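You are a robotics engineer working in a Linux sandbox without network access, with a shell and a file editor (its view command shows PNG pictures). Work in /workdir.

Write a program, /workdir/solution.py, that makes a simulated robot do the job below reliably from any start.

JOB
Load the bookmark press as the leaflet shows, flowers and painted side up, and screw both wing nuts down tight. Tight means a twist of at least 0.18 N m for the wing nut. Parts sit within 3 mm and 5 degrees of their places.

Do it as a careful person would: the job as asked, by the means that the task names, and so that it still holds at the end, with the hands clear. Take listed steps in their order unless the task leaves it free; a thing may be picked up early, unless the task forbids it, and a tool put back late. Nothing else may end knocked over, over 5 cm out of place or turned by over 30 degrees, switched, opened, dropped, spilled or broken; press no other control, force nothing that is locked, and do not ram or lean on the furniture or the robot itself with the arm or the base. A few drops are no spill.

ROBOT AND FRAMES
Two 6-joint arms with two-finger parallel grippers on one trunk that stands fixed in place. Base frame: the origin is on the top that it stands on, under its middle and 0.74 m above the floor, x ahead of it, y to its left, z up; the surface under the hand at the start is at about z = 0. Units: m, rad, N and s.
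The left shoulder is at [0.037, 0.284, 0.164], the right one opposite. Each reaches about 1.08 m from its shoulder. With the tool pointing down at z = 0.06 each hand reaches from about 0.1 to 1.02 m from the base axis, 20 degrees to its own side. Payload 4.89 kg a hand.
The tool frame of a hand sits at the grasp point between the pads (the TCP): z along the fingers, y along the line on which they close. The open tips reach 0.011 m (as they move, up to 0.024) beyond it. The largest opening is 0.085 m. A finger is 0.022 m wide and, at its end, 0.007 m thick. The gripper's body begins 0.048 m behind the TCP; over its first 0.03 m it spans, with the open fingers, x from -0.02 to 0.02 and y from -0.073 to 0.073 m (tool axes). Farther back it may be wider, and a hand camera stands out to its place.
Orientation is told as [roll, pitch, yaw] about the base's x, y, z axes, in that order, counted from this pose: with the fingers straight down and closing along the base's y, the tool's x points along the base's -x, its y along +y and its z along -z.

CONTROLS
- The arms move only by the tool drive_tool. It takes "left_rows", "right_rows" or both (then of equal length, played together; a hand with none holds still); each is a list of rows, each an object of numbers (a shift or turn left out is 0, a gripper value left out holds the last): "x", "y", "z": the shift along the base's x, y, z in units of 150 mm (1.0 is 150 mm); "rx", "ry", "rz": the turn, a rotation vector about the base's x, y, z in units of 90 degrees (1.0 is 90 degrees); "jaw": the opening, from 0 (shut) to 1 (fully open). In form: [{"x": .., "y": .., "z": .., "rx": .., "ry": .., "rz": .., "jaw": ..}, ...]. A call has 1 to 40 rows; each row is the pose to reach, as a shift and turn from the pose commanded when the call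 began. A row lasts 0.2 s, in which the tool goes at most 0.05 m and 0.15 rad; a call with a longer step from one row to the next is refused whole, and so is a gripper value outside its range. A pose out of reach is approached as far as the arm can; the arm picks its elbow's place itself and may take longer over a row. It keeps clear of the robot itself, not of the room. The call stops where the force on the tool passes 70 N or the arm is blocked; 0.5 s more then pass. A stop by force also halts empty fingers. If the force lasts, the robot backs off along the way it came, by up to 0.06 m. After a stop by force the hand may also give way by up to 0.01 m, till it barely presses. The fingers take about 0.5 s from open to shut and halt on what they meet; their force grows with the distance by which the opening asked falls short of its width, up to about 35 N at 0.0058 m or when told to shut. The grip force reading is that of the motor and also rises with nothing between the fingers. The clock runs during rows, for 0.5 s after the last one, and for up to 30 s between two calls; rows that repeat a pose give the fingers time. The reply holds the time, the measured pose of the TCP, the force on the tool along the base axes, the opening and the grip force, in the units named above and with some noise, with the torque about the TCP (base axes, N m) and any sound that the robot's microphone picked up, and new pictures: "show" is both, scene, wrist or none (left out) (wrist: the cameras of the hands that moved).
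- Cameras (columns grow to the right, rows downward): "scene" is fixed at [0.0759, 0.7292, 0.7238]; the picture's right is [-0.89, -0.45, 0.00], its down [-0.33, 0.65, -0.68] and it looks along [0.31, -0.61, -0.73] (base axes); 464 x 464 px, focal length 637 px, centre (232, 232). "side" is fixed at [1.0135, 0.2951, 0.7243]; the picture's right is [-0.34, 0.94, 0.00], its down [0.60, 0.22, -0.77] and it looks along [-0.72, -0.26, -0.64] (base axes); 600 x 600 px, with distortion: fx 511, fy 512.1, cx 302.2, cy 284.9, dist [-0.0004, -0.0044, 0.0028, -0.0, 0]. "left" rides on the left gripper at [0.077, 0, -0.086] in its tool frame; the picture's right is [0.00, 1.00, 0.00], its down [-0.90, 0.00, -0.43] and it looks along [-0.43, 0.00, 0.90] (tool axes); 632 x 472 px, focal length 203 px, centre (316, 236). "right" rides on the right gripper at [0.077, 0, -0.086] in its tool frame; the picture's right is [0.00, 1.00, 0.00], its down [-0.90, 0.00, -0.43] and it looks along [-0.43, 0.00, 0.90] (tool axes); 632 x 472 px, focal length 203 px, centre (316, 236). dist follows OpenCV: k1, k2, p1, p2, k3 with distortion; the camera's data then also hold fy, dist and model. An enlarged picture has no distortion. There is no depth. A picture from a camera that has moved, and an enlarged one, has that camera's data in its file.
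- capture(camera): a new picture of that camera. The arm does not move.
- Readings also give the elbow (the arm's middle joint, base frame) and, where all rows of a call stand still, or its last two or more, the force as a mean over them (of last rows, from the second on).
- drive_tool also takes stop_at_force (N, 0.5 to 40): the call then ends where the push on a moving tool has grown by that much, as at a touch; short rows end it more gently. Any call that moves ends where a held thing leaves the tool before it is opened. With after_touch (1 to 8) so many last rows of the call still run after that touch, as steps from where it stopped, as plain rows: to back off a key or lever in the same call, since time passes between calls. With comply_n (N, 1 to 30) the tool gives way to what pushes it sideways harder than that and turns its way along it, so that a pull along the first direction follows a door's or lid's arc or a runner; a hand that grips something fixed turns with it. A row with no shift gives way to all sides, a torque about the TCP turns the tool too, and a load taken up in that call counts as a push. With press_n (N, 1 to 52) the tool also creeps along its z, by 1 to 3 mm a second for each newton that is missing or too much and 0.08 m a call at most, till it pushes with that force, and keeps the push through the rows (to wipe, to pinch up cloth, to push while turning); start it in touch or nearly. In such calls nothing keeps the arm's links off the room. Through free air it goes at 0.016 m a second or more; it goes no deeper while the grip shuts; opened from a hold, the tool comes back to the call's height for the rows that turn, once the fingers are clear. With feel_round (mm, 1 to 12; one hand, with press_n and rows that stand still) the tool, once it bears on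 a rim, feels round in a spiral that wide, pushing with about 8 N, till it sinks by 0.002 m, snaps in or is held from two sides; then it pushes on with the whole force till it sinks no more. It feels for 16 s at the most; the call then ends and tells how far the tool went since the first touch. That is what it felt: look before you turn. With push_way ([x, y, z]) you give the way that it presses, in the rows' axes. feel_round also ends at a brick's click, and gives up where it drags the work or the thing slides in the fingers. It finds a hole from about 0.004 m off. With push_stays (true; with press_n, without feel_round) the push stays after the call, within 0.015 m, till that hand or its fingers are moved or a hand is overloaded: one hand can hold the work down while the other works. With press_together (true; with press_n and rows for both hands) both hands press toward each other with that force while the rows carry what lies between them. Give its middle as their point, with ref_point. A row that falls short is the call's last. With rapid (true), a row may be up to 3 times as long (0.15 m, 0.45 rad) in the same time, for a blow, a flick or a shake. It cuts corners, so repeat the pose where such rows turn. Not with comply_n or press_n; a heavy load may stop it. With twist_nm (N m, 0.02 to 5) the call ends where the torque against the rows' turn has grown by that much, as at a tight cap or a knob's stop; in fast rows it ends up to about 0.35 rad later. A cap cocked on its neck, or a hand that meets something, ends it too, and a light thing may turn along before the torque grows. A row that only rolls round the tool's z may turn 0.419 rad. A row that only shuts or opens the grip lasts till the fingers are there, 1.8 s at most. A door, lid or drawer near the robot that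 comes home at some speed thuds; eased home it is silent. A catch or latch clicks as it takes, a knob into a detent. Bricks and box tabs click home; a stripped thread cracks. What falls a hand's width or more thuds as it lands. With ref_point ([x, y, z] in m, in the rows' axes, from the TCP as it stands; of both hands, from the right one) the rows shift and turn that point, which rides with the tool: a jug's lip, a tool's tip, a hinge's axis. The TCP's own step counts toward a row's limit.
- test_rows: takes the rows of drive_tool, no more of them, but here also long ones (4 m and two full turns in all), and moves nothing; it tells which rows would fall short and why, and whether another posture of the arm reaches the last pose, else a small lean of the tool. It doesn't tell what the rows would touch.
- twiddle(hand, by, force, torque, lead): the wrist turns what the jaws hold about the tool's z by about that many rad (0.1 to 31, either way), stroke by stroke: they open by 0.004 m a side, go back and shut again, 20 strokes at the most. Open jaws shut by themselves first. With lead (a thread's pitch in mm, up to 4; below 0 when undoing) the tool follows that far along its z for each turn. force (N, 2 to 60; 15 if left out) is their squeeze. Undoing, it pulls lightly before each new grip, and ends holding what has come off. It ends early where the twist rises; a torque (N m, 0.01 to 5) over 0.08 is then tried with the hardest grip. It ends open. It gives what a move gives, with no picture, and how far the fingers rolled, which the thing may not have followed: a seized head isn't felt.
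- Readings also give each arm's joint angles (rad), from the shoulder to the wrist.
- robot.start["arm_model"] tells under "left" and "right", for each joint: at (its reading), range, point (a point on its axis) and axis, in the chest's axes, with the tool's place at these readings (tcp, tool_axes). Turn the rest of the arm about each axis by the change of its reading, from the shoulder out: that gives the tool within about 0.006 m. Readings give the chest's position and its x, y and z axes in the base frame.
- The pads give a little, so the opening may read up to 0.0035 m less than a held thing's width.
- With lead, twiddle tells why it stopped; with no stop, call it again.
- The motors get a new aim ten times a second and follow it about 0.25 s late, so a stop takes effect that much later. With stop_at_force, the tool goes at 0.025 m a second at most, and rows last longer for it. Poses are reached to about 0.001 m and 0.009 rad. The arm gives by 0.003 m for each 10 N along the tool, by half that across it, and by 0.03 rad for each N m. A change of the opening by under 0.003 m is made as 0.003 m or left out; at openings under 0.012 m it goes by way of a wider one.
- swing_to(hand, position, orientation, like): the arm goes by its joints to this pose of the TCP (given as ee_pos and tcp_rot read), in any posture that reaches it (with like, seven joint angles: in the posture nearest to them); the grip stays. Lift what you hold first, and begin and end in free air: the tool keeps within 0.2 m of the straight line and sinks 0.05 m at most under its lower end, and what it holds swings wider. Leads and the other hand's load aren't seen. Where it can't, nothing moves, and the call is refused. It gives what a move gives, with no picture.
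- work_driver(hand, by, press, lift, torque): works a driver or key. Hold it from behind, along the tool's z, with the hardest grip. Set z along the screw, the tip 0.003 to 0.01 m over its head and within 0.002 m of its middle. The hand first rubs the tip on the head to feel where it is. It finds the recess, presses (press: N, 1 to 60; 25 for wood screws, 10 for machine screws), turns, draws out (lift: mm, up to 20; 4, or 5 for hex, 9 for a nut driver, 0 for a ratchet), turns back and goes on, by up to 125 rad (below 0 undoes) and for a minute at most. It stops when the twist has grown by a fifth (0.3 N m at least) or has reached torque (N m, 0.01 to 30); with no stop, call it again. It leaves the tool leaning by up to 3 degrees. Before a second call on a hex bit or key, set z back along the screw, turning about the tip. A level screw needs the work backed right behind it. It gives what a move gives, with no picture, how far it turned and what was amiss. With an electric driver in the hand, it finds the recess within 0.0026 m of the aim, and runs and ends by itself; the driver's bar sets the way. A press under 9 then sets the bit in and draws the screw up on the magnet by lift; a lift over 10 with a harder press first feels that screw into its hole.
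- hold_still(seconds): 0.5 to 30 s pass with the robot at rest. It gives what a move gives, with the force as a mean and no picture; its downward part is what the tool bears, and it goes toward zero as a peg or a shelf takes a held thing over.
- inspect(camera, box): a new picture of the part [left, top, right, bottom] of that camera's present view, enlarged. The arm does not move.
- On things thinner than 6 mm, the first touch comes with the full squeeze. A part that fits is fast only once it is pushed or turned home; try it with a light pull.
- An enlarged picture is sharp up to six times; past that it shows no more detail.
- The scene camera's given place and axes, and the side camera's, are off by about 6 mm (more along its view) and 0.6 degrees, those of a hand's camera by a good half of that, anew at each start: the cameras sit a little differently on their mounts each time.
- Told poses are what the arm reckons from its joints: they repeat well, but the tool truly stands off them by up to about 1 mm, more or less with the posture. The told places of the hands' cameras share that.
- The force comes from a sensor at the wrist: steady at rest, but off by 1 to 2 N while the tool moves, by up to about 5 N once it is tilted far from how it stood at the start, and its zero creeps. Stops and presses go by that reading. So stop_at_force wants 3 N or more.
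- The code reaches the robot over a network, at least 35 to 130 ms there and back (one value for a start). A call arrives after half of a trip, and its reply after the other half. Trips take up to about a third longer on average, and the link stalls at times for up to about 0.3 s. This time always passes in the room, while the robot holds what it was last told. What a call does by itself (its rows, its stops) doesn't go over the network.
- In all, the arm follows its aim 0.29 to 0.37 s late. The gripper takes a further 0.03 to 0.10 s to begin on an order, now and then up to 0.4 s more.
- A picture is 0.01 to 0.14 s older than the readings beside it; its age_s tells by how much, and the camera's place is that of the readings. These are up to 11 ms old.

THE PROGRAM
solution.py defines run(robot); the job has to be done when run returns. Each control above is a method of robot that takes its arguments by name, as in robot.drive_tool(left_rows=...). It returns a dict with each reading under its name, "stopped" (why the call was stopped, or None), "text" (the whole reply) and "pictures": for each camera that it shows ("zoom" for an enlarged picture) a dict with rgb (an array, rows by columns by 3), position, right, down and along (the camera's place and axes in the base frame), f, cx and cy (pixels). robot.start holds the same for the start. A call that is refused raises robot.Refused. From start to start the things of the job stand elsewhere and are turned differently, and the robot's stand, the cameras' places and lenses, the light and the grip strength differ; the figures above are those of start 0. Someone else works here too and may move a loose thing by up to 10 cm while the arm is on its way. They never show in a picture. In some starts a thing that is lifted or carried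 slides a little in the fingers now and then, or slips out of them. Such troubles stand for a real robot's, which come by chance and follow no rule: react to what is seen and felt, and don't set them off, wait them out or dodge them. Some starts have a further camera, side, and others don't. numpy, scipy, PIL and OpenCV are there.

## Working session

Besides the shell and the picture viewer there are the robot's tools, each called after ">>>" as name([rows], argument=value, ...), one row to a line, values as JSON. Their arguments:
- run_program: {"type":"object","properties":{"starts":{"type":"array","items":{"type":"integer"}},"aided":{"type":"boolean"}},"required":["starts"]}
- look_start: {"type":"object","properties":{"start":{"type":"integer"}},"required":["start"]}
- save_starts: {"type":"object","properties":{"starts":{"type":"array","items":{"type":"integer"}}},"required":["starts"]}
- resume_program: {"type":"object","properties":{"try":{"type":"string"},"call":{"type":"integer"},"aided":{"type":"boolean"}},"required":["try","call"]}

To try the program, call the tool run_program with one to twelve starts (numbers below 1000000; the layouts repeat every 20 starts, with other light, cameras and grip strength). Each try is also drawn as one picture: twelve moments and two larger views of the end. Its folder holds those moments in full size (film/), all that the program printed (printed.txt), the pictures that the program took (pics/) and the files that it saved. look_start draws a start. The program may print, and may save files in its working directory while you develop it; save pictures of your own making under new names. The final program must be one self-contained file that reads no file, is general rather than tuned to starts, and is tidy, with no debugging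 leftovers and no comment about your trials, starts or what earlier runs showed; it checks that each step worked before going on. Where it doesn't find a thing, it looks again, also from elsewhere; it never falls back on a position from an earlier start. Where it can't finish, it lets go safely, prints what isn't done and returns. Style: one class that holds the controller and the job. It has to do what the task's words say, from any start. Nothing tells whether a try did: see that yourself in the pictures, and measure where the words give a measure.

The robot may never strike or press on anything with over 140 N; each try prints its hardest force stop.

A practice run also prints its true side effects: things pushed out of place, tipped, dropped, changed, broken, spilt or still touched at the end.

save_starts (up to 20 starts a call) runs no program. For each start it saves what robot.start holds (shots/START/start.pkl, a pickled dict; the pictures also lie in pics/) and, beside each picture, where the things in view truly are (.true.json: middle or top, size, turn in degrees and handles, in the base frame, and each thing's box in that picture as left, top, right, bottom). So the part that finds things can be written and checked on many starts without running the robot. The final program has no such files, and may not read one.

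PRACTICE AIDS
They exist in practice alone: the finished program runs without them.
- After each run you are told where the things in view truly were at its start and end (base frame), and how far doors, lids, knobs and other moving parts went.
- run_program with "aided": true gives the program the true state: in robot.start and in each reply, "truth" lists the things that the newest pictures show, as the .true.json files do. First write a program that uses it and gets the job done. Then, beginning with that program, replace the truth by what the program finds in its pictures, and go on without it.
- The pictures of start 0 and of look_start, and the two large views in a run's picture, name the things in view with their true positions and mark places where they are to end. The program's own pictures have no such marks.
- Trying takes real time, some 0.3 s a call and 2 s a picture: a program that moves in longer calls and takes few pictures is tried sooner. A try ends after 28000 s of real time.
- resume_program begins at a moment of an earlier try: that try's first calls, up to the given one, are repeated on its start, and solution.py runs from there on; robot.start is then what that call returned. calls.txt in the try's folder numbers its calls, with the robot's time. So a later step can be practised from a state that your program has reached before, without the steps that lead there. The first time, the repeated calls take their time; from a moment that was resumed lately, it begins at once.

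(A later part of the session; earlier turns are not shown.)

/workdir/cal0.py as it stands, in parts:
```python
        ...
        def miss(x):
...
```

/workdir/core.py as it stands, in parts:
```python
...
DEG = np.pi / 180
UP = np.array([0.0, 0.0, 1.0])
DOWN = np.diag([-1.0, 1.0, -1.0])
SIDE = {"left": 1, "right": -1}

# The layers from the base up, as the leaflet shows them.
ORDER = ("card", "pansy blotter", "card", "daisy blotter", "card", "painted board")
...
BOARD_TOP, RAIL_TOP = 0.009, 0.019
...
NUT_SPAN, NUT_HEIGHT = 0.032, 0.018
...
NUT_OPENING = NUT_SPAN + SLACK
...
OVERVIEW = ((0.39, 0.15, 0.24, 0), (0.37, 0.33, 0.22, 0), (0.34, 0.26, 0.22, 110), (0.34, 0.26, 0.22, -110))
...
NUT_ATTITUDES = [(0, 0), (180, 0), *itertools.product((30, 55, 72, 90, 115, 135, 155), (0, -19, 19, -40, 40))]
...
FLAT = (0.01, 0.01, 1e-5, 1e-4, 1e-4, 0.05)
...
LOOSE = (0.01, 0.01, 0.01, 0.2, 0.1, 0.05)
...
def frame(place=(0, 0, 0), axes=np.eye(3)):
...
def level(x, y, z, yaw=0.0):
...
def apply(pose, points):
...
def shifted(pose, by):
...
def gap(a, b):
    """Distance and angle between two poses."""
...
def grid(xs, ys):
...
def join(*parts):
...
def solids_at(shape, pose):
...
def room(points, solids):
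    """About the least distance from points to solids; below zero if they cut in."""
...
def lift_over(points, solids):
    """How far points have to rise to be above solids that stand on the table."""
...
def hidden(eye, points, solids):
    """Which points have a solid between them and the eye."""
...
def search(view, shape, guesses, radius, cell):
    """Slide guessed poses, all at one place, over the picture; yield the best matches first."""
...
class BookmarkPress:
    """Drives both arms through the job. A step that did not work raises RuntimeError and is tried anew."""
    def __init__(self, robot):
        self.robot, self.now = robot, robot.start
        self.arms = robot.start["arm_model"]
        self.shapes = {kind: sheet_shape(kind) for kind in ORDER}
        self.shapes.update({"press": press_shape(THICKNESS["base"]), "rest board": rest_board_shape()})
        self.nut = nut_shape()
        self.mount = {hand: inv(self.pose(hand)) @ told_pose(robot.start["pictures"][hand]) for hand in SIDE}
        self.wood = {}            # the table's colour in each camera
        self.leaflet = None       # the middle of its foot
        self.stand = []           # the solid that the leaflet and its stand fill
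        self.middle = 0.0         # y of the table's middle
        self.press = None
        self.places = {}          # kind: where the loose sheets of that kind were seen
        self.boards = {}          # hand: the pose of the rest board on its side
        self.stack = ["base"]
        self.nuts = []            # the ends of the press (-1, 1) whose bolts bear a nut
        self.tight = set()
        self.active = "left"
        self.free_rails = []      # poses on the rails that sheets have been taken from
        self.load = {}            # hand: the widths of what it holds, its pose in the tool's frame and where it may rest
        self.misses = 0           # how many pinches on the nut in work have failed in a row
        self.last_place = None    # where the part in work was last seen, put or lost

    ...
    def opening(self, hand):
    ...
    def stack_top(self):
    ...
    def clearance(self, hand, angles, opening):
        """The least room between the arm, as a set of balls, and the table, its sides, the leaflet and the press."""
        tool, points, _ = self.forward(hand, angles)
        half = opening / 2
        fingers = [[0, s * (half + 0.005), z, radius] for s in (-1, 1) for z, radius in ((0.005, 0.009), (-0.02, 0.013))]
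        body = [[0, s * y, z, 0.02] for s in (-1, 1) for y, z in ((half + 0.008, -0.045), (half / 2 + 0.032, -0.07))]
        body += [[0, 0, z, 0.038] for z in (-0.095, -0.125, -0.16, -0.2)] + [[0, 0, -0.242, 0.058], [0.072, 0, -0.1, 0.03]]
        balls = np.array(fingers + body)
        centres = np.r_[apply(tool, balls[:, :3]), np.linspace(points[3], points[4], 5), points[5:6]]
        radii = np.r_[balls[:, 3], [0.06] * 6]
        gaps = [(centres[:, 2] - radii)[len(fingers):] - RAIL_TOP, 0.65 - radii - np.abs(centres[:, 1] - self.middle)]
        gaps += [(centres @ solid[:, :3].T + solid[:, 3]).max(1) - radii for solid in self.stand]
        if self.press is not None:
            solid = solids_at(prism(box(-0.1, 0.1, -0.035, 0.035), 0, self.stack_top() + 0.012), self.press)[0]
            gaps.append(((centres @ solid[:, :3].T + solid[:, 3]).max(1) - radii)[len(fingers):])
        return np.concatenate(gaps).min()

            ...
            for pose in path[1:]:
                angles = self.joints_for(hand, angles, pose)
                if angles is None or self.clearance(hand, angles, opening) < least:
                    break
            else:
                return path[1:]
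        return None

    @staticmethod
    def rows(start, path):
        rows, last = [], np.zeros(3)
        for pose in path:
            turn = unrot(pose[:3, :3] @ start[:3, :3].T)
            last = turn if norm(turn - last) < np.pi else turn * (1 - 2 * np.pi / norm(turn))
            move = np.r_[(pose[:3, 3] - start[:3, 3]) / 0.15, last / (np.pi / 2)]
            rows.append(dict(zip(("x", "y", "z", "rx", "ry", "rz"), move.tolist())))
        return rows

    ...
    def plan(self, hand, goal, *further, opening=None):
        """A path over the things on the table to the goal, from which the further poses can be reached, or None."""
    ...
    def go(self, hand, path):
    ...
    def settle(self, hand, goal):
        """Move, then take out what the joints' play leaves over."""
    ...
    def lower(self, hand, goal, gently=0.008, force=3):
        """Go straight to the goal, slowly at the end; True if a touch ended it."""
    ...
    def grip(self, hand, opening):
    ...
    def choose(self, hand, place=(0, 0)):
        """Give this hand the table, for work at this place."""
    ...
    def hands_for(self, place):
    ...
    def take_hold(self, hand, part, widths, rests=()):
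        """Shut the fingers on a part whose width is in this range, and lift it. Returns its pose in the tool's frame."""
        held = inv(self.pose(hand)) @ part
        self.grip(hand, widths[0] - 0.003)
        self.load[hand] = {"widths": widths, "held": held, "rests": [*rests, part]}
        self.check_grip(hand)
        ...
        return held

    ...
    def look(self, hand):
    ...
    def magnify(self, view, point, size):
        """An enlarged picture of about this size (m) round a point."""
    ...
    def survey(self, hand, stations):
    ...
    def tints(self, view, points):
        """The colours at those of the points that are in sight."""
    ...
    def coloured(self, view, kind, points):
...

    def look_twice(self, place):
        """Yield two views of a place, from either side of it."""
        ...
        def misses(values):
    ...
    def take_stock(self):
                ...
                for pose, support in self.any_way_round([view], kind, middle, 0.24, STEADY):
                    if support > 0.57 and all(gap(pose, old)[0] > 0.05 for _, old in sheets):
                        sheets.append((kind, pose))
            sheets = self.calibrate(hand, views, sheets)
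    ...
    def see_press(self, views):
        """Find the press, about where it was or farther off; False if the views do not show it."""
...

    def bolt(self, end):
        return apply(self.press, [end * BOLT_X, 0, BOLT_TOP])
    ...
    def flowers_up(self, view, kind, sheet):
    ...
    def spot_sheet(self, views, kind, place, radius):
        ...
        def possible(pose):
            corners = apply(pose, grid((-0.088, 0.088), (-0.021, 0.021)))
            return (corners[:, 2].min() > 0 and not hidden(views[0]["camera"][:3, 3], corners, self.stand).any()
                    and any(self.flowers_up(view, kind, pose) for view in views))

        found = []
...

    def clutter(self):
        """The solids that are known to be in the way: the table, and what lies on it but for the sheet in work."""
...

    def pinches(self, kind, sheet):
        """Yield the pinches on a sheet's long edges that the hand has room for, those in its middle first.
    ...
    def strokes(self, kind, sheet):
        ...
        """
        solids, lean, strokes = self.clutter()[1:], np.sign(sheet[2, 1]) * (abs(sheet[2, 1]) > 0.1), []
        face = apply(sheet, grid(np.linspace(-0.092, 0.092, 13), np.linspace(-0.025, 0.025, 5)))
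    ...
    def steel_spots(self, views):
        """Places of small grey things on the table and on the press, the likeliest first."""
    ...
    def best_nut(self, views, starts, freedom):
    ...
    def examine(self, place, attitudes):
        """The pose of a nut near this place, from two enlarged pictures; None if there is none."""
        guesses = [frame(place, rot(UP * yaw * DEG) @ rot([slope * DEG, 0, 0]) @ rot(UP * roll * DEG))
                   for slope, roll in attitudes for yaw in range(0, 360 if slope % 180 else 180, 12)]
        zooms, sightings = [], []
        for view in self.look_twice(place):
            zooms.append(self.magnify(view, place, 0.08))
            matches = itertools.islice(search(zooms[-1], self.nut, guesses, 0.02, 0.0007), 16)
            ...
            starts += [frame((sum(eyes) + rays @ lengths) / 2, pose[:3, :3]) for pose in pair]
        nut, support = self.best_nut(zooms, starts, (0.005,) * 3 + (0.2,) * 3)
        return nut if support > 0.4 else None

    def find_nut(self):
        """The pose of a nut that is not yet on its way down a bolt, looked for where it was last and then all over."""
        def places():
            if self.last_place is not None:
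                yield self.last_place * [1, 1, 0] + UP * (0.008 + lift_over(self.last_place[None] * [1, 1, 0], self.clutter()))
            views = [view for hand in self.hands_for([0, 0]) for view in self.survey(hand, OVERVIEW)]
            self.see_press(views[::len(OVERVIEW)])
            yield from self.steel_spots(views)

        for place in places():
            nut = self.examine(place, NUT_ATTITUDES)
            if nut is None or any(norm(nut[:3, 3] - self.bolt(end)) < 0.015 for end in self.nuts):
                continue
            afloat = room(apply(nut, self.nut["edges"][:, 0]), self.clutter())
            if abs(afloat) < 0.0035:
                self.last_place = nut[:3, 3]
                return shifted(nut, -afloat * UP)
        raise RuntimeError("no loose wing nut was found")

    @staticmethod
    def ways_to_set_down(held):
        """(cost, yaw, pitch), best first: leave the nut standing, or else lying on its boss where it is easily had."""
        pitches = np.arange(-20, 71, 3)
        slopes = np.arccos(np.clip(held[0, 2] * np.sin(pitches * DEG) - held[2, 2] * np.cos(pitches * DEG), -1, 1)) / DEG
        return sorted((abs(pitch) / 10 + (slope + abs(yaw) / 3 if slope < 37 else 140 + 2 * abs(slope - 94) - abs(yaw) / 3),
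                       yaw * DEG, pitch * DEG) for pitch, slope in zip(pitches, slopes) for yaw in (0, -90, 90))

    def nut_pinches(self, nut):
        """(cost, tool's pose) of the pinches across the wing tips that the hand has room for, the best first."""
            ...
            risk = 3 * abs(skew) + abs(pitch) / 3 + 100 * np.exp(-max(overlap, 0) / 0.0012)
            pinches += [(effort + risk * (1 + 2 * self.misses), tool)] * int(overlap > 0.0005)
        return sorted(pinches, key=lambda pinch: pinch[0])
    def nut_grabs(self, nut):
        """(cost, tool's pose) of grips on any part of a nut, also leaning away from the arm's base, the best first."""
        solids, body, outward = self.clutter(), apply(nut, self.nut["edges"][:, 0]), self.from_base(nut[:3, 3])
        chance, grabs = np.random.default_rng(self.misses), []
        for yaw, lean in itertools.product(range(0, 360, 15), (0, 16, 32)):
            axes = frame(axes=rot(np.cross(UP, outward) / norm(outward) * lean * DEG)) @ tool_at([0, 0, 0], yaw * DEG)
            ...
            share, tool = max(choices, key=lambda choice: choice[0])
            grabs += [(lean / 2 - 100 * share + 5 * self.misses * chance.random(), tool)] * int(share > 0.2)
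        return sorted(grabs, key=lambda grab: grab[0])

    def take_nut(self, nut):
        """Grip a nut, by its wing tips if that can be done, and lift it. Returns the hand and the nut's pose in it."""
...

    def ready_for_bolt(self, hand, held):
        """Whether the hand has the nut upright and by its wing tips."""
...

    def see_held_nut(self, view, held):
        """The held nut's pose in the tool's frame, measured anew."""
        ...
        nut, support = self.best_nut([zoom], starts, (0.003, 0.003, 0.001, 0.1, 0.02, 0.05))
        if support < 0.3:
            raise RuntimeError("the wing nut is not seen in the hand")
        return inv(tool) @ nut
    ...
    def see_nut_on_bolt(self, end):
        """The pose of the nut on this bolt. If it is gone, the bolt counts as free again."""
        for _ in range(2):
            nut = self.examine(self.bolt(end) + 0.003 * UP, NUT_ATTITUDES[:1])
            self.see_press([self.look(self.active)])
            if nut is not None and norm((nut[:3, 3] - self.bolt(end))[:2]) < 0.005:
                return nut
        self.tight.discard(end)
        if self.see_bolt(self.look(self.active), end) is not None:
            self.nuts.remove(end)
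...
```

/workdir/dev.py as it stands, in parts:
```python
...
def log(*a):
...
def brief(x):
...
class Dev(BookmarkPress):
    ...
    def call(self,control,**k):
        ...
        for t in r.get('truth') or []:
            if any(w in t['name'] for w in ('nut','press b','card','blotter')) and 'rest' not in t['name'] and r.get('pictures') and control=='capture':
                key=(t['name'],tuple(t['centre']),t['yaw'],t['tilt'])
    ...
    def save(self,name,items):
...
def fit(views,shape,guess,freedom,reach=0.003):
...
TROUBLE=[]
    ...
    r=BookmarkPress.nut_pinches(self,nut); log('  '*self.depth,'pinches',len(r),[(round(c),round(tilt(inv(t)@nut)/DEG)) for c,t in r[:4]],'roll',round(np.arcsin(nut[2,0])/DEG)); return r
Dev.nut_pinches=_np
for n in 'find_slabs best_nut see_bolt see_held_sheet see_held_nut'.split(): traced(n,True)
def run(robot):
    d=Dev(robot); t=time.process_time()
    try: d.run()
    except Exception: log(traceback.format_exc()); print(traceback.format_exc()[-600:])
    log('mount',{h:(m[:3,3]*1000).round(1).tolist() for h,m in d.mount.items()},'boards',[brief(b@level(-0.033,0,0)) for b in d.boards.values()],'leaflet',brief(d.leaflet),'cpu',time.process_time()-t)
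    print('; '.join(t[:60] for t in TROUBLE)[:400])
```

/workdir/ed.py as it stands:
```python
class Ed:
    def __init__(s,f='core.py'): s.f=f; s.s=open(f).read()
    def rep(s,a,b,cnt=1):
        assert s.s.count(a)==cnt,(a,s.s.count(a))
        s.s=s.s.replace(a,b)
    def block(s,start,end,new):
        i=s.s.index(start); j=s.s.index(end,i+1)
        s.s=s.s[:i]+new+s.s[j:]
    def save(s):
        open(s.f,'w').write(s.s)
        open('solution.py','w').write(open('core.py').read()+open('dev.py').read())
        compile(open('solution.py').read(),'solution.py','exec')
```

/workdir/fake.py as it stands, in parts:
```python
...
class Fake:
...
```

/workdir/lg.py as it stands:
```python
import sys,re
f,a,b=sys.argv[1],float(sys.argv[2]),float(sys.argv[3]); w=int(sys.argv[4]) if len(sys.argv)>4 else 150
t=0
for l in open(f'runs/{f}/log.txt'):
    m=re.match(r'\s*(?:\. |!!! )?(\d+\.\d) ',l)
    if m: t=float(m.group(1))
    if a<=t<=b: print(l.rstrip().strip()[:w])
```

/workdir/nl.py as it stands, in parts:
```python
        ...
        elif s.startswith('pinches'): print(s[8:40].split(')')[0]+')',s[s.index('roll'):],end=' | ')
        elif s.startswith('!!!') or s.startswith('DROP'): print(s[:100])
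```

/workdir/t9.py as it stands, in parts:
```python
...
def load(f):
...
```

```bash
cd /workdir && python3 lg.py 037_start15 1155 1245 190 | grep -v "^-> examine\|find_nut\|fasten" | head -30; python3 lg.py 037_start15 470 484 190 | head; ls runs/037_start15/*.jpg | tail -3; grep -o "boards.*" runs/037_start15/log.txt
```

```text
. 1157.0 {} row 19 (left hand): the held thing left the tool [0.3722, 0.4175, 0.1203] -0.817 F [-0.6, -2.3, -2.3] Mz -0.22 w 0.0056 []
!!! 1157.0 set_down stopped in row 19 (left hand): the held thing left the tool; the commanded pose is now the measured one
1160.5 examine [0.3555 0.4167 0.017 ] ((0 0) (180 0) (30 0) (30 -19) (30 19) (30 -40))
TRUTH wing nut (0.339, 0.407, 0.015) 114.0 112
-> best_nut  ([339.4 407.2 15.6 h-66.6 t111.5] 0.568) [0.57, 0.57, 0.56, 0.56]
1170.3 take_nut [339.4 407.2 14.9 h-66.6 t111.5]
pinches 7 [(87, 79), (103, 78), (132, 69), (134, 69)] roll -4
-> best_nut  ([339.6 407.5 14.8 h-66.6 t112.2] 0.6381) [0.64, 0.63]
. 1183.0 {'stop_at_force': 3} row 4 (left hand): F by as much [0.3395, 0.408, 0.0413] 0.408 F [0.0, -0.4, 0.9] Mz 0.01 w 0.04 []
!!! 1183.0 take_nut the fingers met something beside the wing nut
1185.4 examine [0.3394 0.4072 0.017 ] ((0 0) (180 0) (30 0) (30 -19) (30 19) (30 -40))
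TRUTH wing nut (0.339, 0.407, 0.015) 114.0 113
-> best_nut  ([339.4 407.1 15.5 h-66.7 t112.1] 0.571) [0.57, 0.57, 0.57, 0.57]
1194.4 take_nut [339.4 407.1 14.9 h-66.7 t112.1]
pinches 7 [(174, 68), (174, 68), (188, 78), (222, 68)] roll -4
-> best_nut  ([339.1 407.2 14.8 h-67.0 t112.0] 0.6111) [0.61, 0.61]
. 1207.9 {'stop_at_force': 3} row 4 (left hand): F by as much [0.339, 0.4067, 0.0413] 0.406 F [0.6, -0.7, 1.3] Mz 0.0 w 0.04 []
!!! 1207.9 take_nut the fingers met something beside the wing nut
1210.3 examine [0.3394 0.4071 0.017 ] ((0 0) (180 0) (30 0) (30 -19) (30 19) (30 -40))
-> best_nut  ([339.2 407.3 15.4 h-67.0 t112.1] 0.5935) [0.59, 0.59, 0.59, 0.59]
1219.0 take_nut [339.2 407.3 14.9 h-67.0 t112.1]
-> best_nut  ([339.6 407.0 14.7 h-67.2 t112.4] 0.5987) [0.6, 0.59]
. 1231.8 {'stop_at_force': 3} row 4 (left hand): F by as much [0.3397, 0.4073, 0.0411] 0.265 F [0.1, -0.6, 0.8] Mz 0.01 w 0.04 []
!!! 1231.8 take_nut the fingers met something beside the wing nut
1234.2 examine [0.3392 0.4073 0.017 ] ((0 0) (180 0) (30 0) (30 -19) (30 19) (30 -40))
TRUTH wing nut (0.339, 0.407, 0.015) 114.0 114
-> best_nut  ([339.4 407.3 15.1 h-66.8 t112.7] 0.5809) [0.58, 0.58, 0.58, 0.58]
1243.1 take_nut [339.4 407.3 14.8 h-66.8 t112.7]
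-> best_nut  ([339.4 407.1 14.9 h-66.1 t112.3] 0.6119) [0.61, 0.61]
476.5 take_nut [423.0 473.2 7.1 h-22.2 t88.1]
pinches 16 [(67, 112), (70, 102), (79, 92), (98, 142)] roll 1
TRUTH wing nut (0.498, 0.496, 0.006) -94.0 118
-> best_nut  ([423.0 473.2 7.1 h-22.2 t88.1] 0.07633) [0.08]
!!! 482.9 take_nut the wing nut is no longer where it was
runs/037_start15/o225_best_nut.jpg
runs/037_start15/o226_best_nut.jpg
runs/037_start15/o227_best_nut.jpg
boards ['[334.9 330.0 -0.0 h1.8 t0.0]', '[328.8 -237.0 -0.0 h3.8 t0.0]'] leaflet [498.0 22.0 0.0 h0.0 t0.0] cpu 122.265169623
```

```bash
cd /workdir && ls shots/16/pics shots/8/pics; python3 mont.py v/sides.png 3 420 shots/16/pics/*side.png shots/16/pics/*scene.png shots/16/pics/*right.png shots/8/pics/*side.png shots/8/pics/*scene.png shots/8/pics/*left.png 2>&1 | tail -1
```

```text
shots/16/pics:
000_left.json
000_left.png
000_left.true.json
000_right.json
000_right.png
000_right.true.json
000_scene.json
000_scene.png
000_scene.true.json
000_side.json
000_side.png
000_side.true.json

shots/8/pics:
000_left.json
000_left.png
000_left.true.json
000_right.json
000_right.png
000_right.true.json
000_scene.json
000_scene.png
000_scene.true.json
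000_side.json
000_side.png
000_side.true.json
```

View /workdir/v/sides.png

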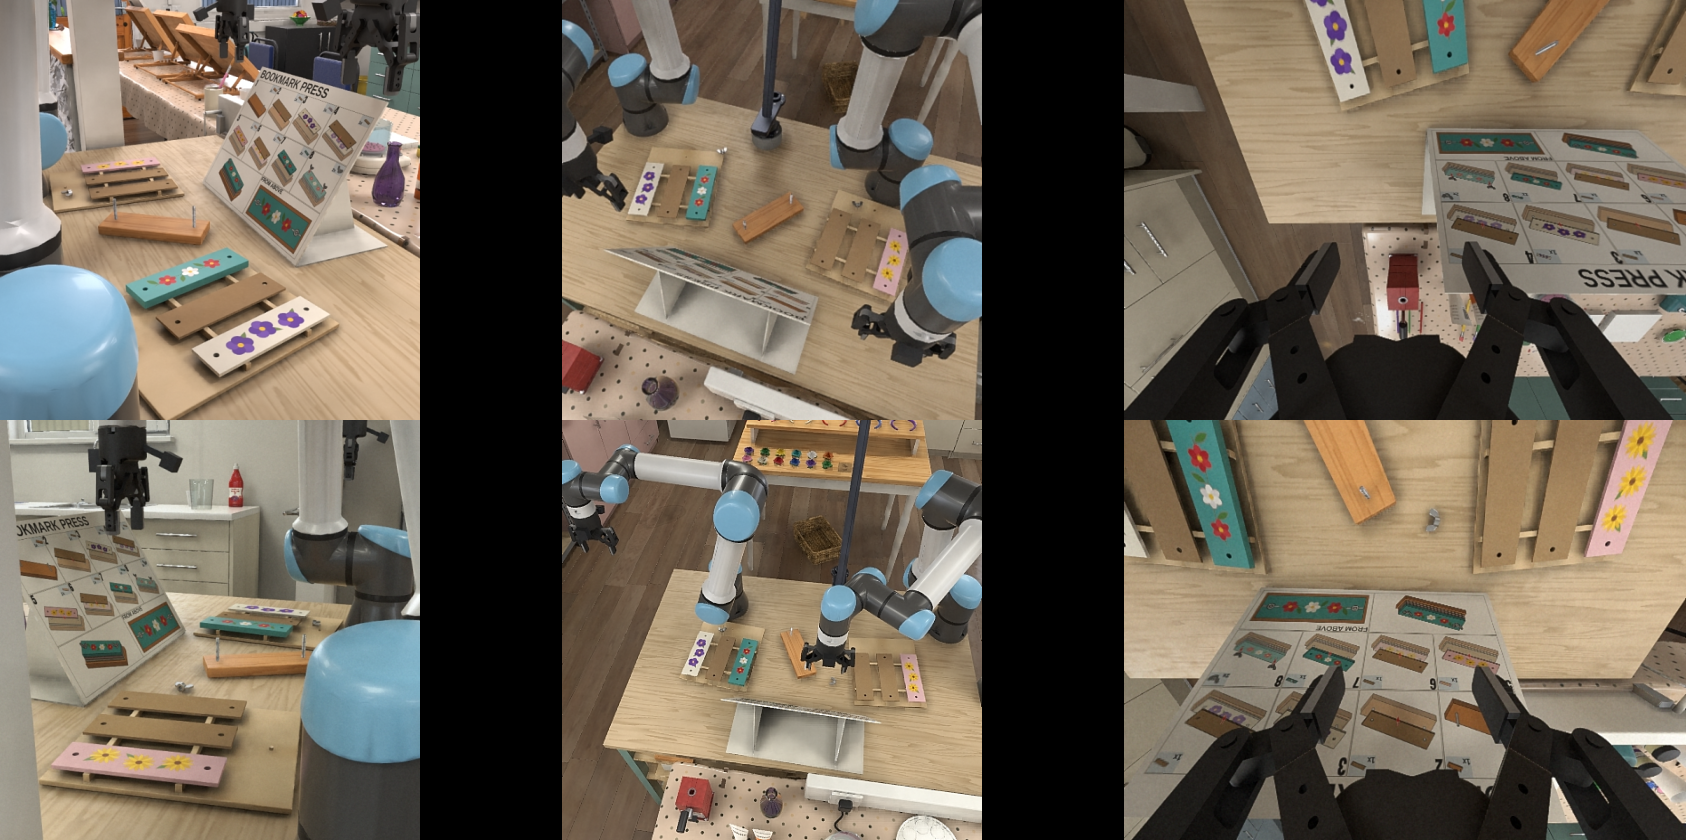

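```bash
cd /workdir && ls runs/037_start8/pics | grep png | head -8; python3 - <<'E'
import json,glob
for n in (8,16):
    for c in ('side','scene'):
        j=json.load(open(f'shots/{n}/pics/000_{c}.json')); print(n,c,{k:j[k] for k in ('position','along','right','down','f','cx','cy')})
E
F=$(ls runs/037_start8/pics/*left.png | head -5 | tail -4); python3 mont.py v/sides2.png 2 472 $F
```

```text
000_left.png
000_right.png
000_scene.png
000_side.png
009_left.png
013_left.png
016_left.png
020_left.png
8 side {'position': [0.073, 0.7752, 0.3357], 'along': [0.2804, -0.9259, -0.2533], 'right': [-0.9571, -0.2899, 0.0], 'down': [-0.0734, 0.2424, -0.9674], 'f': 781.4, 'cx': 302.2, 'cy': 284.9}
8 scene {'position': [1.1357, -0.1081, 1.2527], 'along': [-0.62, -0.0877, -0.7797], 'right': [-0.1401, 0.9901, 0.0], 'down': [0.772, 0.1092, -0.6261], 'f': 461.5, 'cx': 232.0, 'cy': 232.0}
16 side {'position': [0.0513, -0.7337, 0.4303], 'along': [0.3683, 0.8433, -0.3915], 'right': [0.9164, -0.4002, 0.0], 'down': [-0.1567, -0.3588, -0.9202], 'f': 725.1, 'cx': 302.2, 'cy': 284.9}
16 scene {'position': [0.8183, 0.3036, 0.9162], 'along': [-0.514, -0.1865, -0.8372], 'right': [-0.3411, 0.94, 0.0], 'down': [0.787, 0.2856, -0.5468], 'f': 409.7, 'cx': 232.0, 'cy': 232.0}
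```

View /workdir/v/sides2.png

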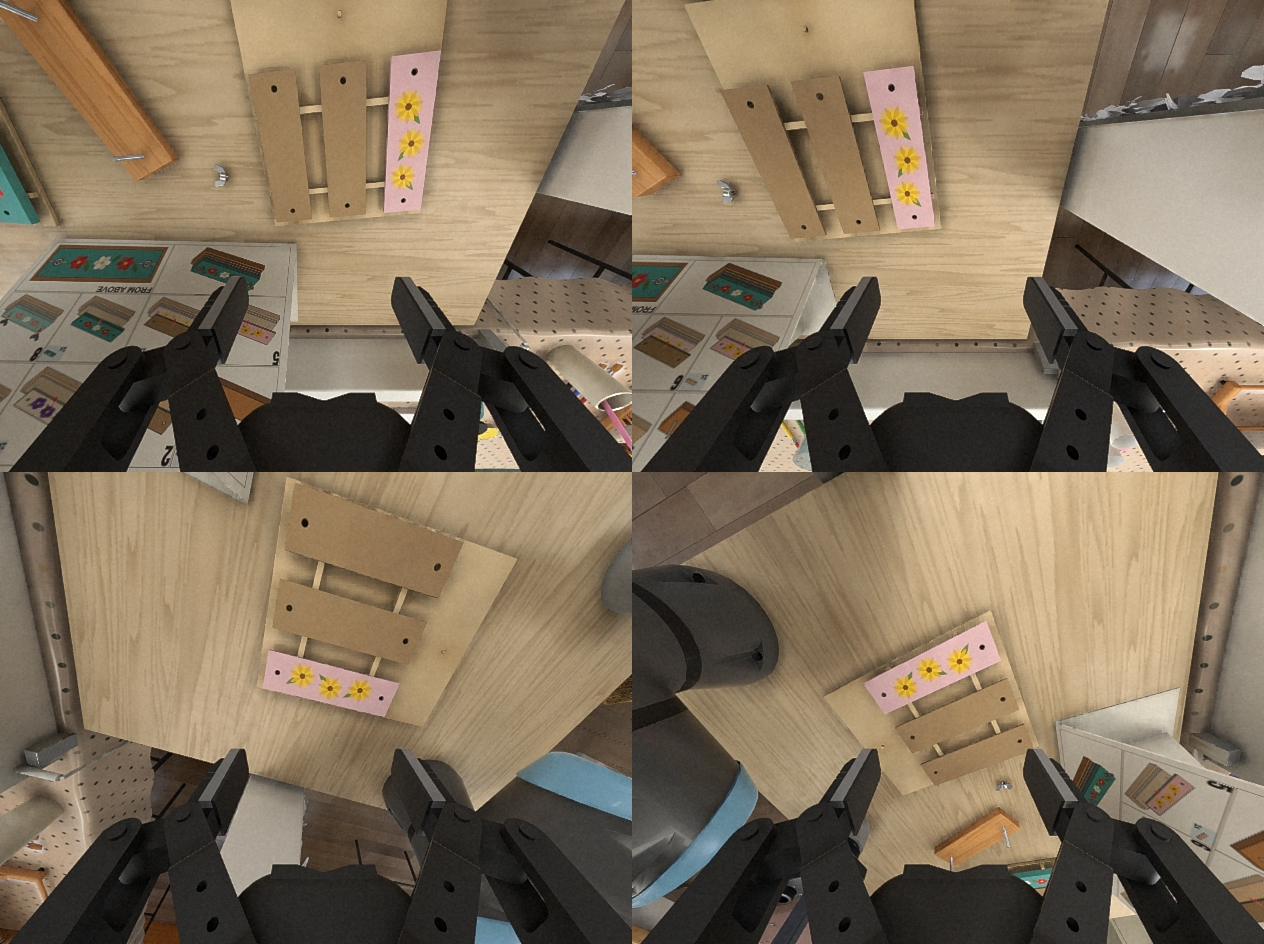

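```bash
cd /workdir && python3 lg.py 037_start14 60 150 190 | head -40; grep "TEST 8[0-9]\.\|TEST 10[0-9]\." runs/037_start14/tests.txt | cut -c1-150 | head -5
```

```text
62.5 lay card
62.5 find_sheet card
-> find_slabs card (([483.9 -105.3 54.7 h88.5 t43.3] 0.6351)) [0.64, 0.61, 0.37, 0.36]
-> find_sheet  [483.9 -105.3 54.7 h88.5 t43.3]
82.6 take_sheet card [483.9 -105.3 54.7 h88.5 t43.3]
82.6 draw_clear card [483.9 -105.3 54.7 h88.5 t43.3]
!!! 82.6 draw_clear the card is out of reach
100.1 lay card
100.1 find_sheet card
-> find_slabs card (([320.9 -261.7 37.0 h4.8 t44.9] 0.5038)) [0.5, 0.42, 0.26]
-> find_slabs card (([481.8 -118.1 56.6 h91.9 t40.7] 0.5161)) [0.52, 0.49, 0.3]
-> find_sheet  [320.9 -261.7 37.0 h4.8 t44.9]
106.7 take_sheet card [320.9 -261.7 37.0 h4.8 t44.9]
106.7 draw_clear card [320.9 -261.7 37.0 h4.8 t44.9]
!!! 106.7 draw_clear the card is out of reach
124.1 lay card
124.1 find_sheet card
-> find_slabs card (([322.0 -303.7 23.2 h4.9 t0.3] 0.7154)) [0.82, 0.72, 0.71, 0.66]
-> find_sheet  [322.0 -303.7 23.0 h4.9 t0.0]
131.5 take_sheet card [322.0 -303.7 23.0 h4.9 t0.0]
-> find_slabs card (([322.1 -303.8 23.1 h4.8 t0.1] 0.7787)) [0.78]
. 145.5 {'stop_at_force': 3}  [0.3298, -0.3034, 0.0345] 0.085 F [0.0, 0.3, 0.6] Mz 0.01 w 0.0641 []
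-> take_sheet  (right [7.7 0.2 13.5 h-179.9 t179.9])
150.0 slip_on right card [7.7 0.2 13.5 h-179.9 t179.9]
-> see_held_sheet  [7.8 0.1 13.2 h-180.0 t179.8] [0.73, 0.71]
-> see_bolt  [ 0.2032 -0.0338  0.063 ] [0.69, 0.69]
-> see_bolt  [0.3465 0.0277 0.063 ] [0.63, 0.63, 0.55]
TRUTH corrugated card (0.274, -0.003, 0.073) 23.0 1
-> see_held_sheet  [7.8 0.1 13.1 h-180.0 t179.7] [0.71, 0.67]
```

```bash
cd /workdir && python3 lg.py 037_start18 405 447 190 | head -12; echo; python3 lg.py 037_start16 434 496 190 | head -16; echo; python3 lg.py 037_start8 880 905 190 | head -14;  python3 lg.py 037_start15 683 705 190 | head -9
```

```text
405.1 take_nut [118.8 189.8 6.8 h160.2 t90.0]
pinches 0 [] roll -18
-> best_nut  ([119.8 189.7 6.8 h160.3 t89.7] 0.6659) [0.67, 0.63]
. 425.9 {'stop_at_force': 3} row 13 (left hand): F by as muc [0.1265, 0.1826, 0.0283] 2.639 F [-1.1, 0.3, 0.6] Mz -0.01 w 0.0409 []
!!! 427.3 take_nut the left hand does not hold its part
431.9 fasten
431.9 find_nut
431.9 examine [0.1202 0.1897 0.008 ] ((0 0) (180 0) (30 0) (30 -19) (30 19) (30 -40))
TRUTH wing nut (0.113, 0.207, 0.007) 65.0 90
-> best_nut  ([111.2 207.7 5.7 h64.7 t90.5] 0.5422) [0.54, 0.54, 0.54, 0.54]
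-> examine  [111.2 207.7 5.7 h64.7 t90.5]
-> find_nut  [111.2 207.7 6.8 h64.7 t90.5]

434.8 take_nut [167.3 344.1 15.9 h-75.3 t89.1]
pinches 20 [(36, 91), (54, 101), (68, 91), (68, 91)] roll 19
-> best_nut  ([167.4 344.1 15.7 h-74.9 t89.0] 0.664) [0.66, 0.66]
. 468.0 {'stop_at_force': 3} row 12 (left hand): F by as muc [0.1768, 0.3375, 0.0349] 2.63 F [-1.4, -0.8, 1.2] Mz -0.08 w 0.0404 []
-> best_nut  ([168.3 346.7 99.8 h-82.4 t101.6] 0.516) [0.52, 0.5, 0.39, 0.39]
-> see_held_nut  [-0.1 -2.8 22.7 h75.3 t60.0] [0.52, 0.5, 0.39, 0.39]
-> take_nut  (left [-0.1 -2.8 22.7 h75.3 t60.0])
470.7 set_down left [-0.1 -2.8 22.7 h75.3 t60.0]
. 484.0 {'stop_at_force': 3} row 19 (left hand): F by as muc [0.3119, 0.4758, 0.0386] -1.573 F [-2.0, 1.4, -0.2] Mz 0.11 w 0.0268 []
486.8 find_nut
486.8 examine [0.3121 0.4685 0.017 ] ((0 0) (180 0) (30 0) (30 -19) (30 19) (30 -40))
TRUTH wing nut (0.31, 0.468, 0.016) 49.0 90
-> best_nut  ([309.4 467.6 15.8 h47.4 t91.2] 0.5393) [0.54, 0.54, 0.54, 0.53]
-> examine  [309.4 467.6 15.8 h47.4 t91.2]
-> find_nut  [309.4 467.6 16.8 h47.4 t91.2]
495.7 take_nut [309.4 467.6 16.8 h47.4 t91.2]

880.0 examine [ 0.473  -0.2971  0.01  ] ((0 0) (180 0) (30 0) (30 -19) (30 19) (30 -40))
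-> best_nut  ([464.2 -281.1 8.2 h-84.8 t27.3] 0.4185) [0.42, 0.4, 0.39, 0.37]
-> examine  [464.2 -281.1 8.2 h-84.8 t27.3]
-> find_nut  [464.2 -281.1 11.0 h-84.8 t27.3]
895.5 take_nut [464.2 -281.1 11.0 h-84.8 t27.3]
pinches 24 [(20, 153), (20, 153), (23, 160), (26, 165)] roll -16
-> best_nut  ([460.6 -281.3 10.9 h-84.4 t27.6] 0.3066) [0.31, 0.31, 0.25]
!!! 902.3 take_nut the wing nut is no longer where it was
905.0 fasten
905.0 find_nut
905.0 examine [ 0.4642 -0.2811  0.008 ] ((0 0) (180 0) (30 0) (30 -19) (30 19) (30 -40))
-> best_nut  ([463.6 -265.4 11.1 h-99.3 t29.9] 0.3964) [0.4, 0.4, 0.39, 0.38]
-> see_press  True [0.62, 0.62, 0.62, 0.58] [261.2 -132.4 0.0 h23.5 t0.0]
-> steel_spots  ([ 0.473  -0.2971  0.01  ] [0.323  0.1979 0.01  ] [ 0.473  -0.1561  0.01  ] [ 0.47   -0.2401  0.01  ] [ 0.152  -0.1591  0.01  ] [ 0.263  -0.1321  0.064 ])
683.0 take_nut [355.6 414.1 15.8 h176.6 t90.2]
pinches 24 [(35, 90), (48, 100), (62, 110), (67, 90)] roll -17
-> best_nut  ([355.6 414.7 15.5 h176.1 t90.4] 0.6564) [0.66, 0.65]
. 699.7 {'stop_at_force': 3} row 12 (left hand): F by as muc [0.3563, 0.4204, 0.0315] -1.635 F [-0.4, -0.5, 0.2] Mz 0.02 w 0.04 []
-> best_nut  ([359.0 407.2 101.8 h176.0 t90.1] 0.4219) [0.42, 0.38, 0.37, 0.34]
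-> see_held_nut  [-13.5 3.9 15.7 h-89.9 t89.4] [0.42, 0.38, 0.37, 0.34]
-> take_nut  (left [-13.5 3.9 15.7 h-89.9 t89.4])
703.2 set_down left [-13.5 3.9 15.7 h-89.9 t89.4]
```

```bash
cd /workdir && cat > /tmp/s.py <<'E'
import sys; sys.path.insert(0,'/workdir')
from fake import *
import glob
def load(f):
    d=pickle.load(open(f,'rb'))
    for v in d['views']: v['image']=cv2.imdecode(v['image'],1).astype(np.float32)
    b=BookmarkPress(Fake(0)); b.wood=d['wood']; b.stand=d['stand']; b.press=d['press']; b.stack=d['stack']
    return b,d
if __name__=='__main__':
  for f in sorted(glob.glob('/workdir/runs/037_start14/spot0[01].pkl')):
    b,d=load(f); print(f,d['place'],b.wood)
    pose=level(0.322,-0.3037,0.023,4.9*DEG)
    border = grid(np.linspace(-0.088, 0.088, 23), (-0.022, 0.022))
    for v in d['views']:
        t=b.tints(v,apply(pose,border)); print(v['hand'],v['camera'][:3,3].round(2),len(t),np.median(t,0) if len(t) else None,b.coloured(v,'card',apply(pose,border)),fit([v],b.shapes['card'],pose,LOOSE)[1])
    cv2.imwrite('/workdir/v/s14_%s.png'%f[-5],np.hstack([v['image'][...,::-1] for v in d['views']]))
E
python3 /tmp/s.py; python3 lg.py 037_start14 0 62 150 | grep -i "card" | head -12
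```

```text
/workdir/runs/037_start14/spot00.pkl [ 0.49185599 -0.09845933  0.023     ] {'left': array([ 0.1857152 , -0.26409912], dtype=float32), 'right': array([ 0.16255045, -0.2582631 ], dtype=float32)}
right [ 0.36 -0.04  0.25] 26 [ 0.07148337 -0.06172562] True 0.7057887285852903
right [ 0.36 -0.16  0.25] 6 [ 0.06853938 -0.06646299] False 0.6030715842947455
/workdir/runs/037_start14/spot01.pkl [ 0.4839029  -0.10533364  0.0547364 ] {'left': array([ 0.1857152 , -0.26409912], dtype=float32), 'right': array([ 0.16255045, -0.2582631 ], dtype=float32)}
right [ 0.36 -0.16  0.25] 9 [ 0.06624556 -0.06559563] False 0.6533175217251296
right [ 0.36 -0.05  0.25] 27 [ 0.07000303 -0.06044245] True 0.6845741513387095
TRUTH corrugated card (0.323, 0.201, 0.021) -4.0 0
TRUTH corrugated card (0.321, -0.304, 0.021) 5.0 0
TRUTH corrugated card (0.329, 0.285, 0.021) -4.0 0
-> find_slabs card (([326.1 285.8 18.9 h-4.8 t0.3] 0.5335) ([319.0 202.0 19.6 h-4.6 t0.2] 0.5096)) [0.53, 0.51, 0.36, 0.29]
-> find_slabs card (([326.2 285.1 18.3 h-4.2 t0.2] 0.5657)) [0.57, 0.44, 0.43, 0.28]
-> find_slabs card (([326.8 286.0 18.5 h-4.5 t0.2] 0.6335) ([317.8 202.5 25.3 h-4.3 t0.2] 0.5468)) [0.63, 0.55, 0.43, 0.41]
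-> find_slabs card (([326.4 286.3 17.7 h-4.6 t0.4] 0.5456)) [0.55]
-> find_slabs card (([325.9 285.0 16.6 h-4.3 t0.3] 0.5979)) [0.6, 0.31]
-> find_slabs card (([328.5 282.6 17.3 h-4.4 t0.3] 0.5682)) [0.57, 0.37]
-> find_slabs card (([330.0 286.2 17.8 h-4.3 t0.2] 0.5805)) [0.58, 0.32]
-> find_slabs card (([329.2 285.6 17.1 h-4.5 t0.4] 0.5942)) [0.59, 0.45]
-> find_slabs card (([327.0 286.0 18.3 h-4.5 t0.4] 0.6625)) [0.66, 0.31][ WARN:0@0.677] global loadsave.cpp:1063 imwrite_ Unsupported depth image for selected encoder is fallbacked to CV_8U.
```

```bash
cd /workdir && cat > /tmp/e2.py <<'E'
from ed import Ed
e=Ed()
e.rep('''        gaps = [(centres[:, 2] - radii)[len(fingers):] - RAIL_TOP, 0.65 - radii - np.abs(centres[:, 1] - self.middle)]
''','''        sides = np.where(centres[:, 0] < 0.1, 0.72 - np.abs(centres[:, 1]), 0.65 - np.abs(centres[:, 1] - self.middle))
        gaps = [(centres[:, 2] - radii)[len(fingers):] - RAIL_TOP, sides - radii]
''')
e.rep('''        """Shut the fingers on a part whose width is in this range, and lift it. Returns its pose in the tool's frame."""
        held = inv(self.pose(hand)) @ part
        self.grip(hand, widths[0] - 0.003)
''','''        """Shut the fingers slowly on a part whose width is in this range, and lift it. Returns its pose in the hand."""
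        held, openings = inv(self.pose(hand)) @ part, np.arange(widths[0] - 0.003, self.opening(hand) - 0.003, 0.0034)
        self.call("drive_tool", **{hand + "_rows": [{"jaw": float(opening / 0.085)} for opening in openings[::-1]]})
''')
e.rep("        self.misses = 0           # how many pinches on the nut in work have failed in a row\n",
      "        self.misses = []          # the tool's poses in the grips on a nut that have failed in a row\n        self.decoys = []          # places where a nut seemed to lie, but did not\n")
e.rep("risk * (1 + 2 * self.misses)","risk * (1 + len(self.misses))")
e.rep("        chance, grabs = np.random.default_rng(self.misses), []\n","        grabs = []\n")
e.rep("(lean / 2 - 100 * share + 5 * self.misses * chance.random(), tool)","(lean - 200 * share, tool)")
e.block('    def take_nut(','    def ready_for_bolt(','''    def nut_grips(self, nut):
        """Lists of about equally good grips on a nut: pinches before grabs, and what has just failed last."""
        ranks = {}
        for kind, grips in enumerate((self.nut_pinches(nut), self.nut_grabs(nut))):
            for cost, tool in grips:
                failed = sum(gap(tool, miss)[0] < 0.015 and abs(tool[:3, 1] @ miss[:3, 1]) > 0.8 for miss in self.misses)
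                ranks.setdefault((failed, kind, (cost - grips[0][0]) // 60), []).append(tool)
        return [ranks[rank] for rank in sorted(ranks)]

    def take_nut(self, nut):
        """Grip a nut and lift it. Returns the hand and the nut's pose in the tool's frame."""
        place = nut[:3, 3]
        for hand, tool in itertools.chain(*(itertools.product(self.hands_for(place), grips) for grips in self.nut_grips(nut))):
            path = self.plan(self.choose(hand, place), shifted(tool, 0.04 * UP), tool, opening=NUT_OPENING)
            if path:
                break
        else:
            self.decoys.append(place)
            raise RuntimeError("the wing nut is out of reach")
        self.grip(hand, NUT_OPENING)
        self.go(hand, path)
        zoom = self.magnify(self.look(hand), place, 0.05)
        starts = [nut, *itertools.islice(search(zoom, self.nut, [nut], 0.005, 0.0005), 2)]
        seen, support = self.best_nut([zoom], starts, (0.0007,) * 3 + (0.03,) * 3)
        self.misses.append(tool)
        if support < 0.36:
            self.decoys.append(place)
            raise RuntimeError("the wing nut is no longer where it was")
        tool = shifted(tool, (seen - nut)[:3, 3])
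        self.settle(hand, shifted(tool, 0.016 * UP))
        self.lower(hand, shifted(tool, -0.002 * UP))
        if self.pose(hand)[2, 3] > tool[2, 3] + 0.0035:
            raise RuntimeError("the fingers met something beside the wing nut")
        held = self.take_hold(hand, seen, (0.009, NUT_SPAN + 0.004))
        self.misses = []
        with contextlib.suppress(RuntimeError):
            held = self.see_held_nut(self.look(hand), held, 0.5)
        return hand, held

''')
e.rep("def see_held_nut(self, view, held):","def see_held_nut(self, view, held, least_support=0.3):")
e.rep('''        if support < 0.3:
            raise RuntimeError("the wing nut is not seen in the hand")''','''        if support < least_support:
            raise RuntimeError("the wing nut is not seen in the hand")''')
e.rep('''"""The pose of a nut near this place, from two enlarged pictures; None if there is none."""''','''"""(pose, support) of what looks most like a nut near this place, from two enlarged pictures."""''')
e.rep('''        zooms, sightings = [], []
        for view in self.look_twice(place):
''','''        views, zooms, sightings = [], [], []
        for view in self.look_twice(place):
            views.append(view)
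''')
e.rep('''        nut, support = self.best_nut(zooms, starts, (0.005,) * 3 + (0.2,) * 3)
        return nut if support > 0.4 else None
''','''        self.see_board(views, place)
        return self.best_nut(zooms, starts, (0.005,) * 3 + (0.2,) * 3)
''')
e.rep('''    def bolt(self, end):''','''    def see_board(self, views, place):
        """Find the rest board at this place anew, as it may have shifted."""
        shape = self.shapes["rest board"]
        for hand, board in self.boards.items():
            if np.abs(apply(inv(board), place)).max() < 0.17:
                guesses = [board @ level(0, 0, 0, yaw * DEG) for yaw in range(-8, 9, 2)]
                starts = [board, *itertools.islice(search(views[0], shape, guesses, 0.03, 0.002), 3)]
                pose, support = max((fit(views, shape, start, FLAT) for start in starts), key=lambda result: result[1])
                self.boards[hand] = pose if support > 0.4 else board

    def bolt(self, end):''')
e.block('    def find_nut(','    @staticmethod\n    def ways_to_set_down','''    def find_nut(self):
        """The pose of a nut that is not yet on its way down a bolt, looked for where it was last and then all over."""
        def places():
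            """Yield where to look, and what support ends the search there."""
            if self.last_place is not None:
                below = self.last_place * [1, 1, 0]
                yield below + UP * (0.008 + lift_over(below[None], self.clutter())), 0.4
            views = [view for hand in self.hands_for([0, 0]) for view in self.survey(hand, OVERVIEW)]
            self.see_press(views[::len(OVERVIEW)])
            yield from zip(self.steel_spots(views), itertools.count(0.52, -0.02))

        best, best_support = None, 0
        for place, enough in places():
            nut, support = self.examine(place, NUT_ATTITUDES)
            if support > 0.4 and all(norm(nut[:3, 3] - self.bolt(end)) > 0.015 for end in self.nuts):
                afloat = room(apply(nut, self.nut["edges"][:, 0]), self.clutter())
                support *= 0.8 ** sum(norm(nut[:3, 3] - decoy) < 0.025 for decoy in self.decoys)
                if abs(afloat) < 0.0035 and support > best_support:
                    best, best_support = shifted(nut, -afloat * UP), support
            if best_support > enough:
                break
        if best is None:
            raise RuntimeError("no loose wing nut was found")
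        self.last_place = best[:3, 3]
        return best

''')
e.rep('''        for _ in range(2):
            nut = self.examine(self.bolt(end) + 0.003 * UP, NUT_ATTITUDES[:1])
            self.see_press([self.look(self.active)])
            if nut is not None and norm((nut[:3, 3] - self.bolt(end))[:2]) < 0.005:
                return nut
''','''        for _ in range(2):
            nut, support = self.examine(self.bolt(end) + 0.003 * UP, NUT_ATTITUDES[:1])
            if support < 0.4 or norm((nut[:3, 3] - self.bolt(end))[:2]) > 0.002:
                self.see_press(list(self.look_twice(self.press[:3, 3])))
            if support > 0.4 and norm((nut[:3, 3] - self.bolt(end))[:2]) < 0.005:
                return nut
''')
e.rep('''                    if support > 0.57 and all(gap(pose, old)[0] > 0.05 for _, old in sheets):
''','''                    if support > 0.57 and self.may_lie(pose) and all(gap(pose, old)[0] > 0.05 for _, old in sheets):
''')
e.rep('''    def look_twice(''','''    def may_lie(self, sheet):
        """Whether a sheet at this pose would be clear of the table and of the leaflet, which shows pictures of sheets."""
        return room(apply(sheet, grid((-0.088, 0, 0.088), (-0.021, 0.021))), [TABLE, *self.stand]) > 0

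    def look_twice(''')
e.rep('''            corners = apply(pose, grid((-0.088, 0.088), (-0.021, 0.021)))
            return (corners[:, 2].min() > 0 and not hidden(views[0]["camera"][:3, 3], corners, self.stand).any()
                    and any(self.flowers_up(view, kind, pose) for view in views))
''','''            afloat = room(apply(pose, self.shapes[kind]["edges"][:, 0]), [TABLE, *self.things()])
            return self.may_lie(pose) and afloat < 0.012 and any(self.flowers_up(view, kind, pose) for view in views)
''')
e.block('    def clutter(','    def pinches(','''    def things(self):
        """The solids of the press, the rest boards and the sheets that still lie on them."""
        things = [(self.shapes["press"], shifted(self.press, UP * self.stack_top()))]
        things += [(self.shapes["rest board"], pose) for pose in self.boards.values()]
        things += [(self.shapes[kind], pose) for kind, poses in self.places.items() for pose in poses]
        return [solid for thing in things for solid in solids_at(*thing)]

    def clutter(self):
        return [TABLE, *self.stand, *self.things()]

''')
e.rep("solids, lean, strokes = self.clutter()[1:],","solids, lean, strokes = self.stand + self.things(),")
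e.rep('SIDE = {"left": 1, "right": -1}\n','SIDE = {"left": 1, "right": -1}\nTABLE = np.array([[0, 0, 1, 0]])   # a solid is given by the planes that bound it\n')
e.save()
e=Ed('dev.py')
e.rep("if any(w in t['name'] for w in ('nut','press b','card','blotter')) and 'rest' not in t['name'] and","if any(w in t['name'] for w in ('nut','press b','card','blotter')) and")
e.rep("Dev.nut_pinches=_np","""Dev.nut_pinches=_np
def _sb(self,views,place):
    n=len(Dev.fits); BookmarkPress.see_board(self,views,place)
    if Dev.fits[n:]: log('  '*self.depth,'see_board',[round(float(x[3]),2) for x in Dev.fits[n:]],[brief(b@level(-0.033,0,0)) for b in self.boards.values()])
    del Dev.fits[n:]
Dev.see_board=_sb
def _th(self,hand,*a):
    t=self.now['clock']
    try: return BookmarkPress.take_hold(self,hand,*a)
    finally: log('  '*self.depth,'HOLD',self.now[hand+'_grip_width'],self.now[hand+'_grasp_force'],round(self.now['clock']-t,1))
Dev.take_hold=_th""")
e.rep("""    print('; '.join(t[:60] for t in TROUBLE)[:400])""","""    print('; '.join(t.replace('the held thing left the tool','SLIP').replace('stopped in ','')[:50] for t in TROUBLE)[:330])""")
e.save()
E
python3 /tmp/e2.py && sed -i "s/elif s.startswith('!!!') or s.startswith('DROP'): print(s\[:100\])/elif s.startswith('HOLD'): print(s[:12],end=' | ')\n        elif s.startswith('!!!') or s.startswith('DROP'): print(s[:70])/" nl.py && python3 /tmp/t.py | cut -c1-100
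```

```text
16 56 0.28 [(-181, 15, 0, 31), (-169, 0, 0, 31), (-168, 30, 0, 31), (-164, 165, 0, 31), (-161, 45, 0
16 56 0.28 [(-178, 60, 0, 31), (-175, 45, 0, 31), (-165, 75, 0, 31), (-164, 30, 0, 31), (-162, 15, 0
18 38 0.29 [(-154, 0, 0, 22), (-146, 15, 0, 22), (-95, 165, 0, 22), (-62, 150, 16, 30), (-55, 75, 0,
9 60 0.28 [(-184, 15, 0, 31), (-184, 45, 0, 31), (-184, 75, 0, 31), (-184, -150, 0, 31), (-184, -120
9 18 0.28 [(-141, 90, 0, 22), (-140, 105, 0, 22), (-131, 75, 0, 22), (-48, 75, 16, 30), (-47, 90, 16
```

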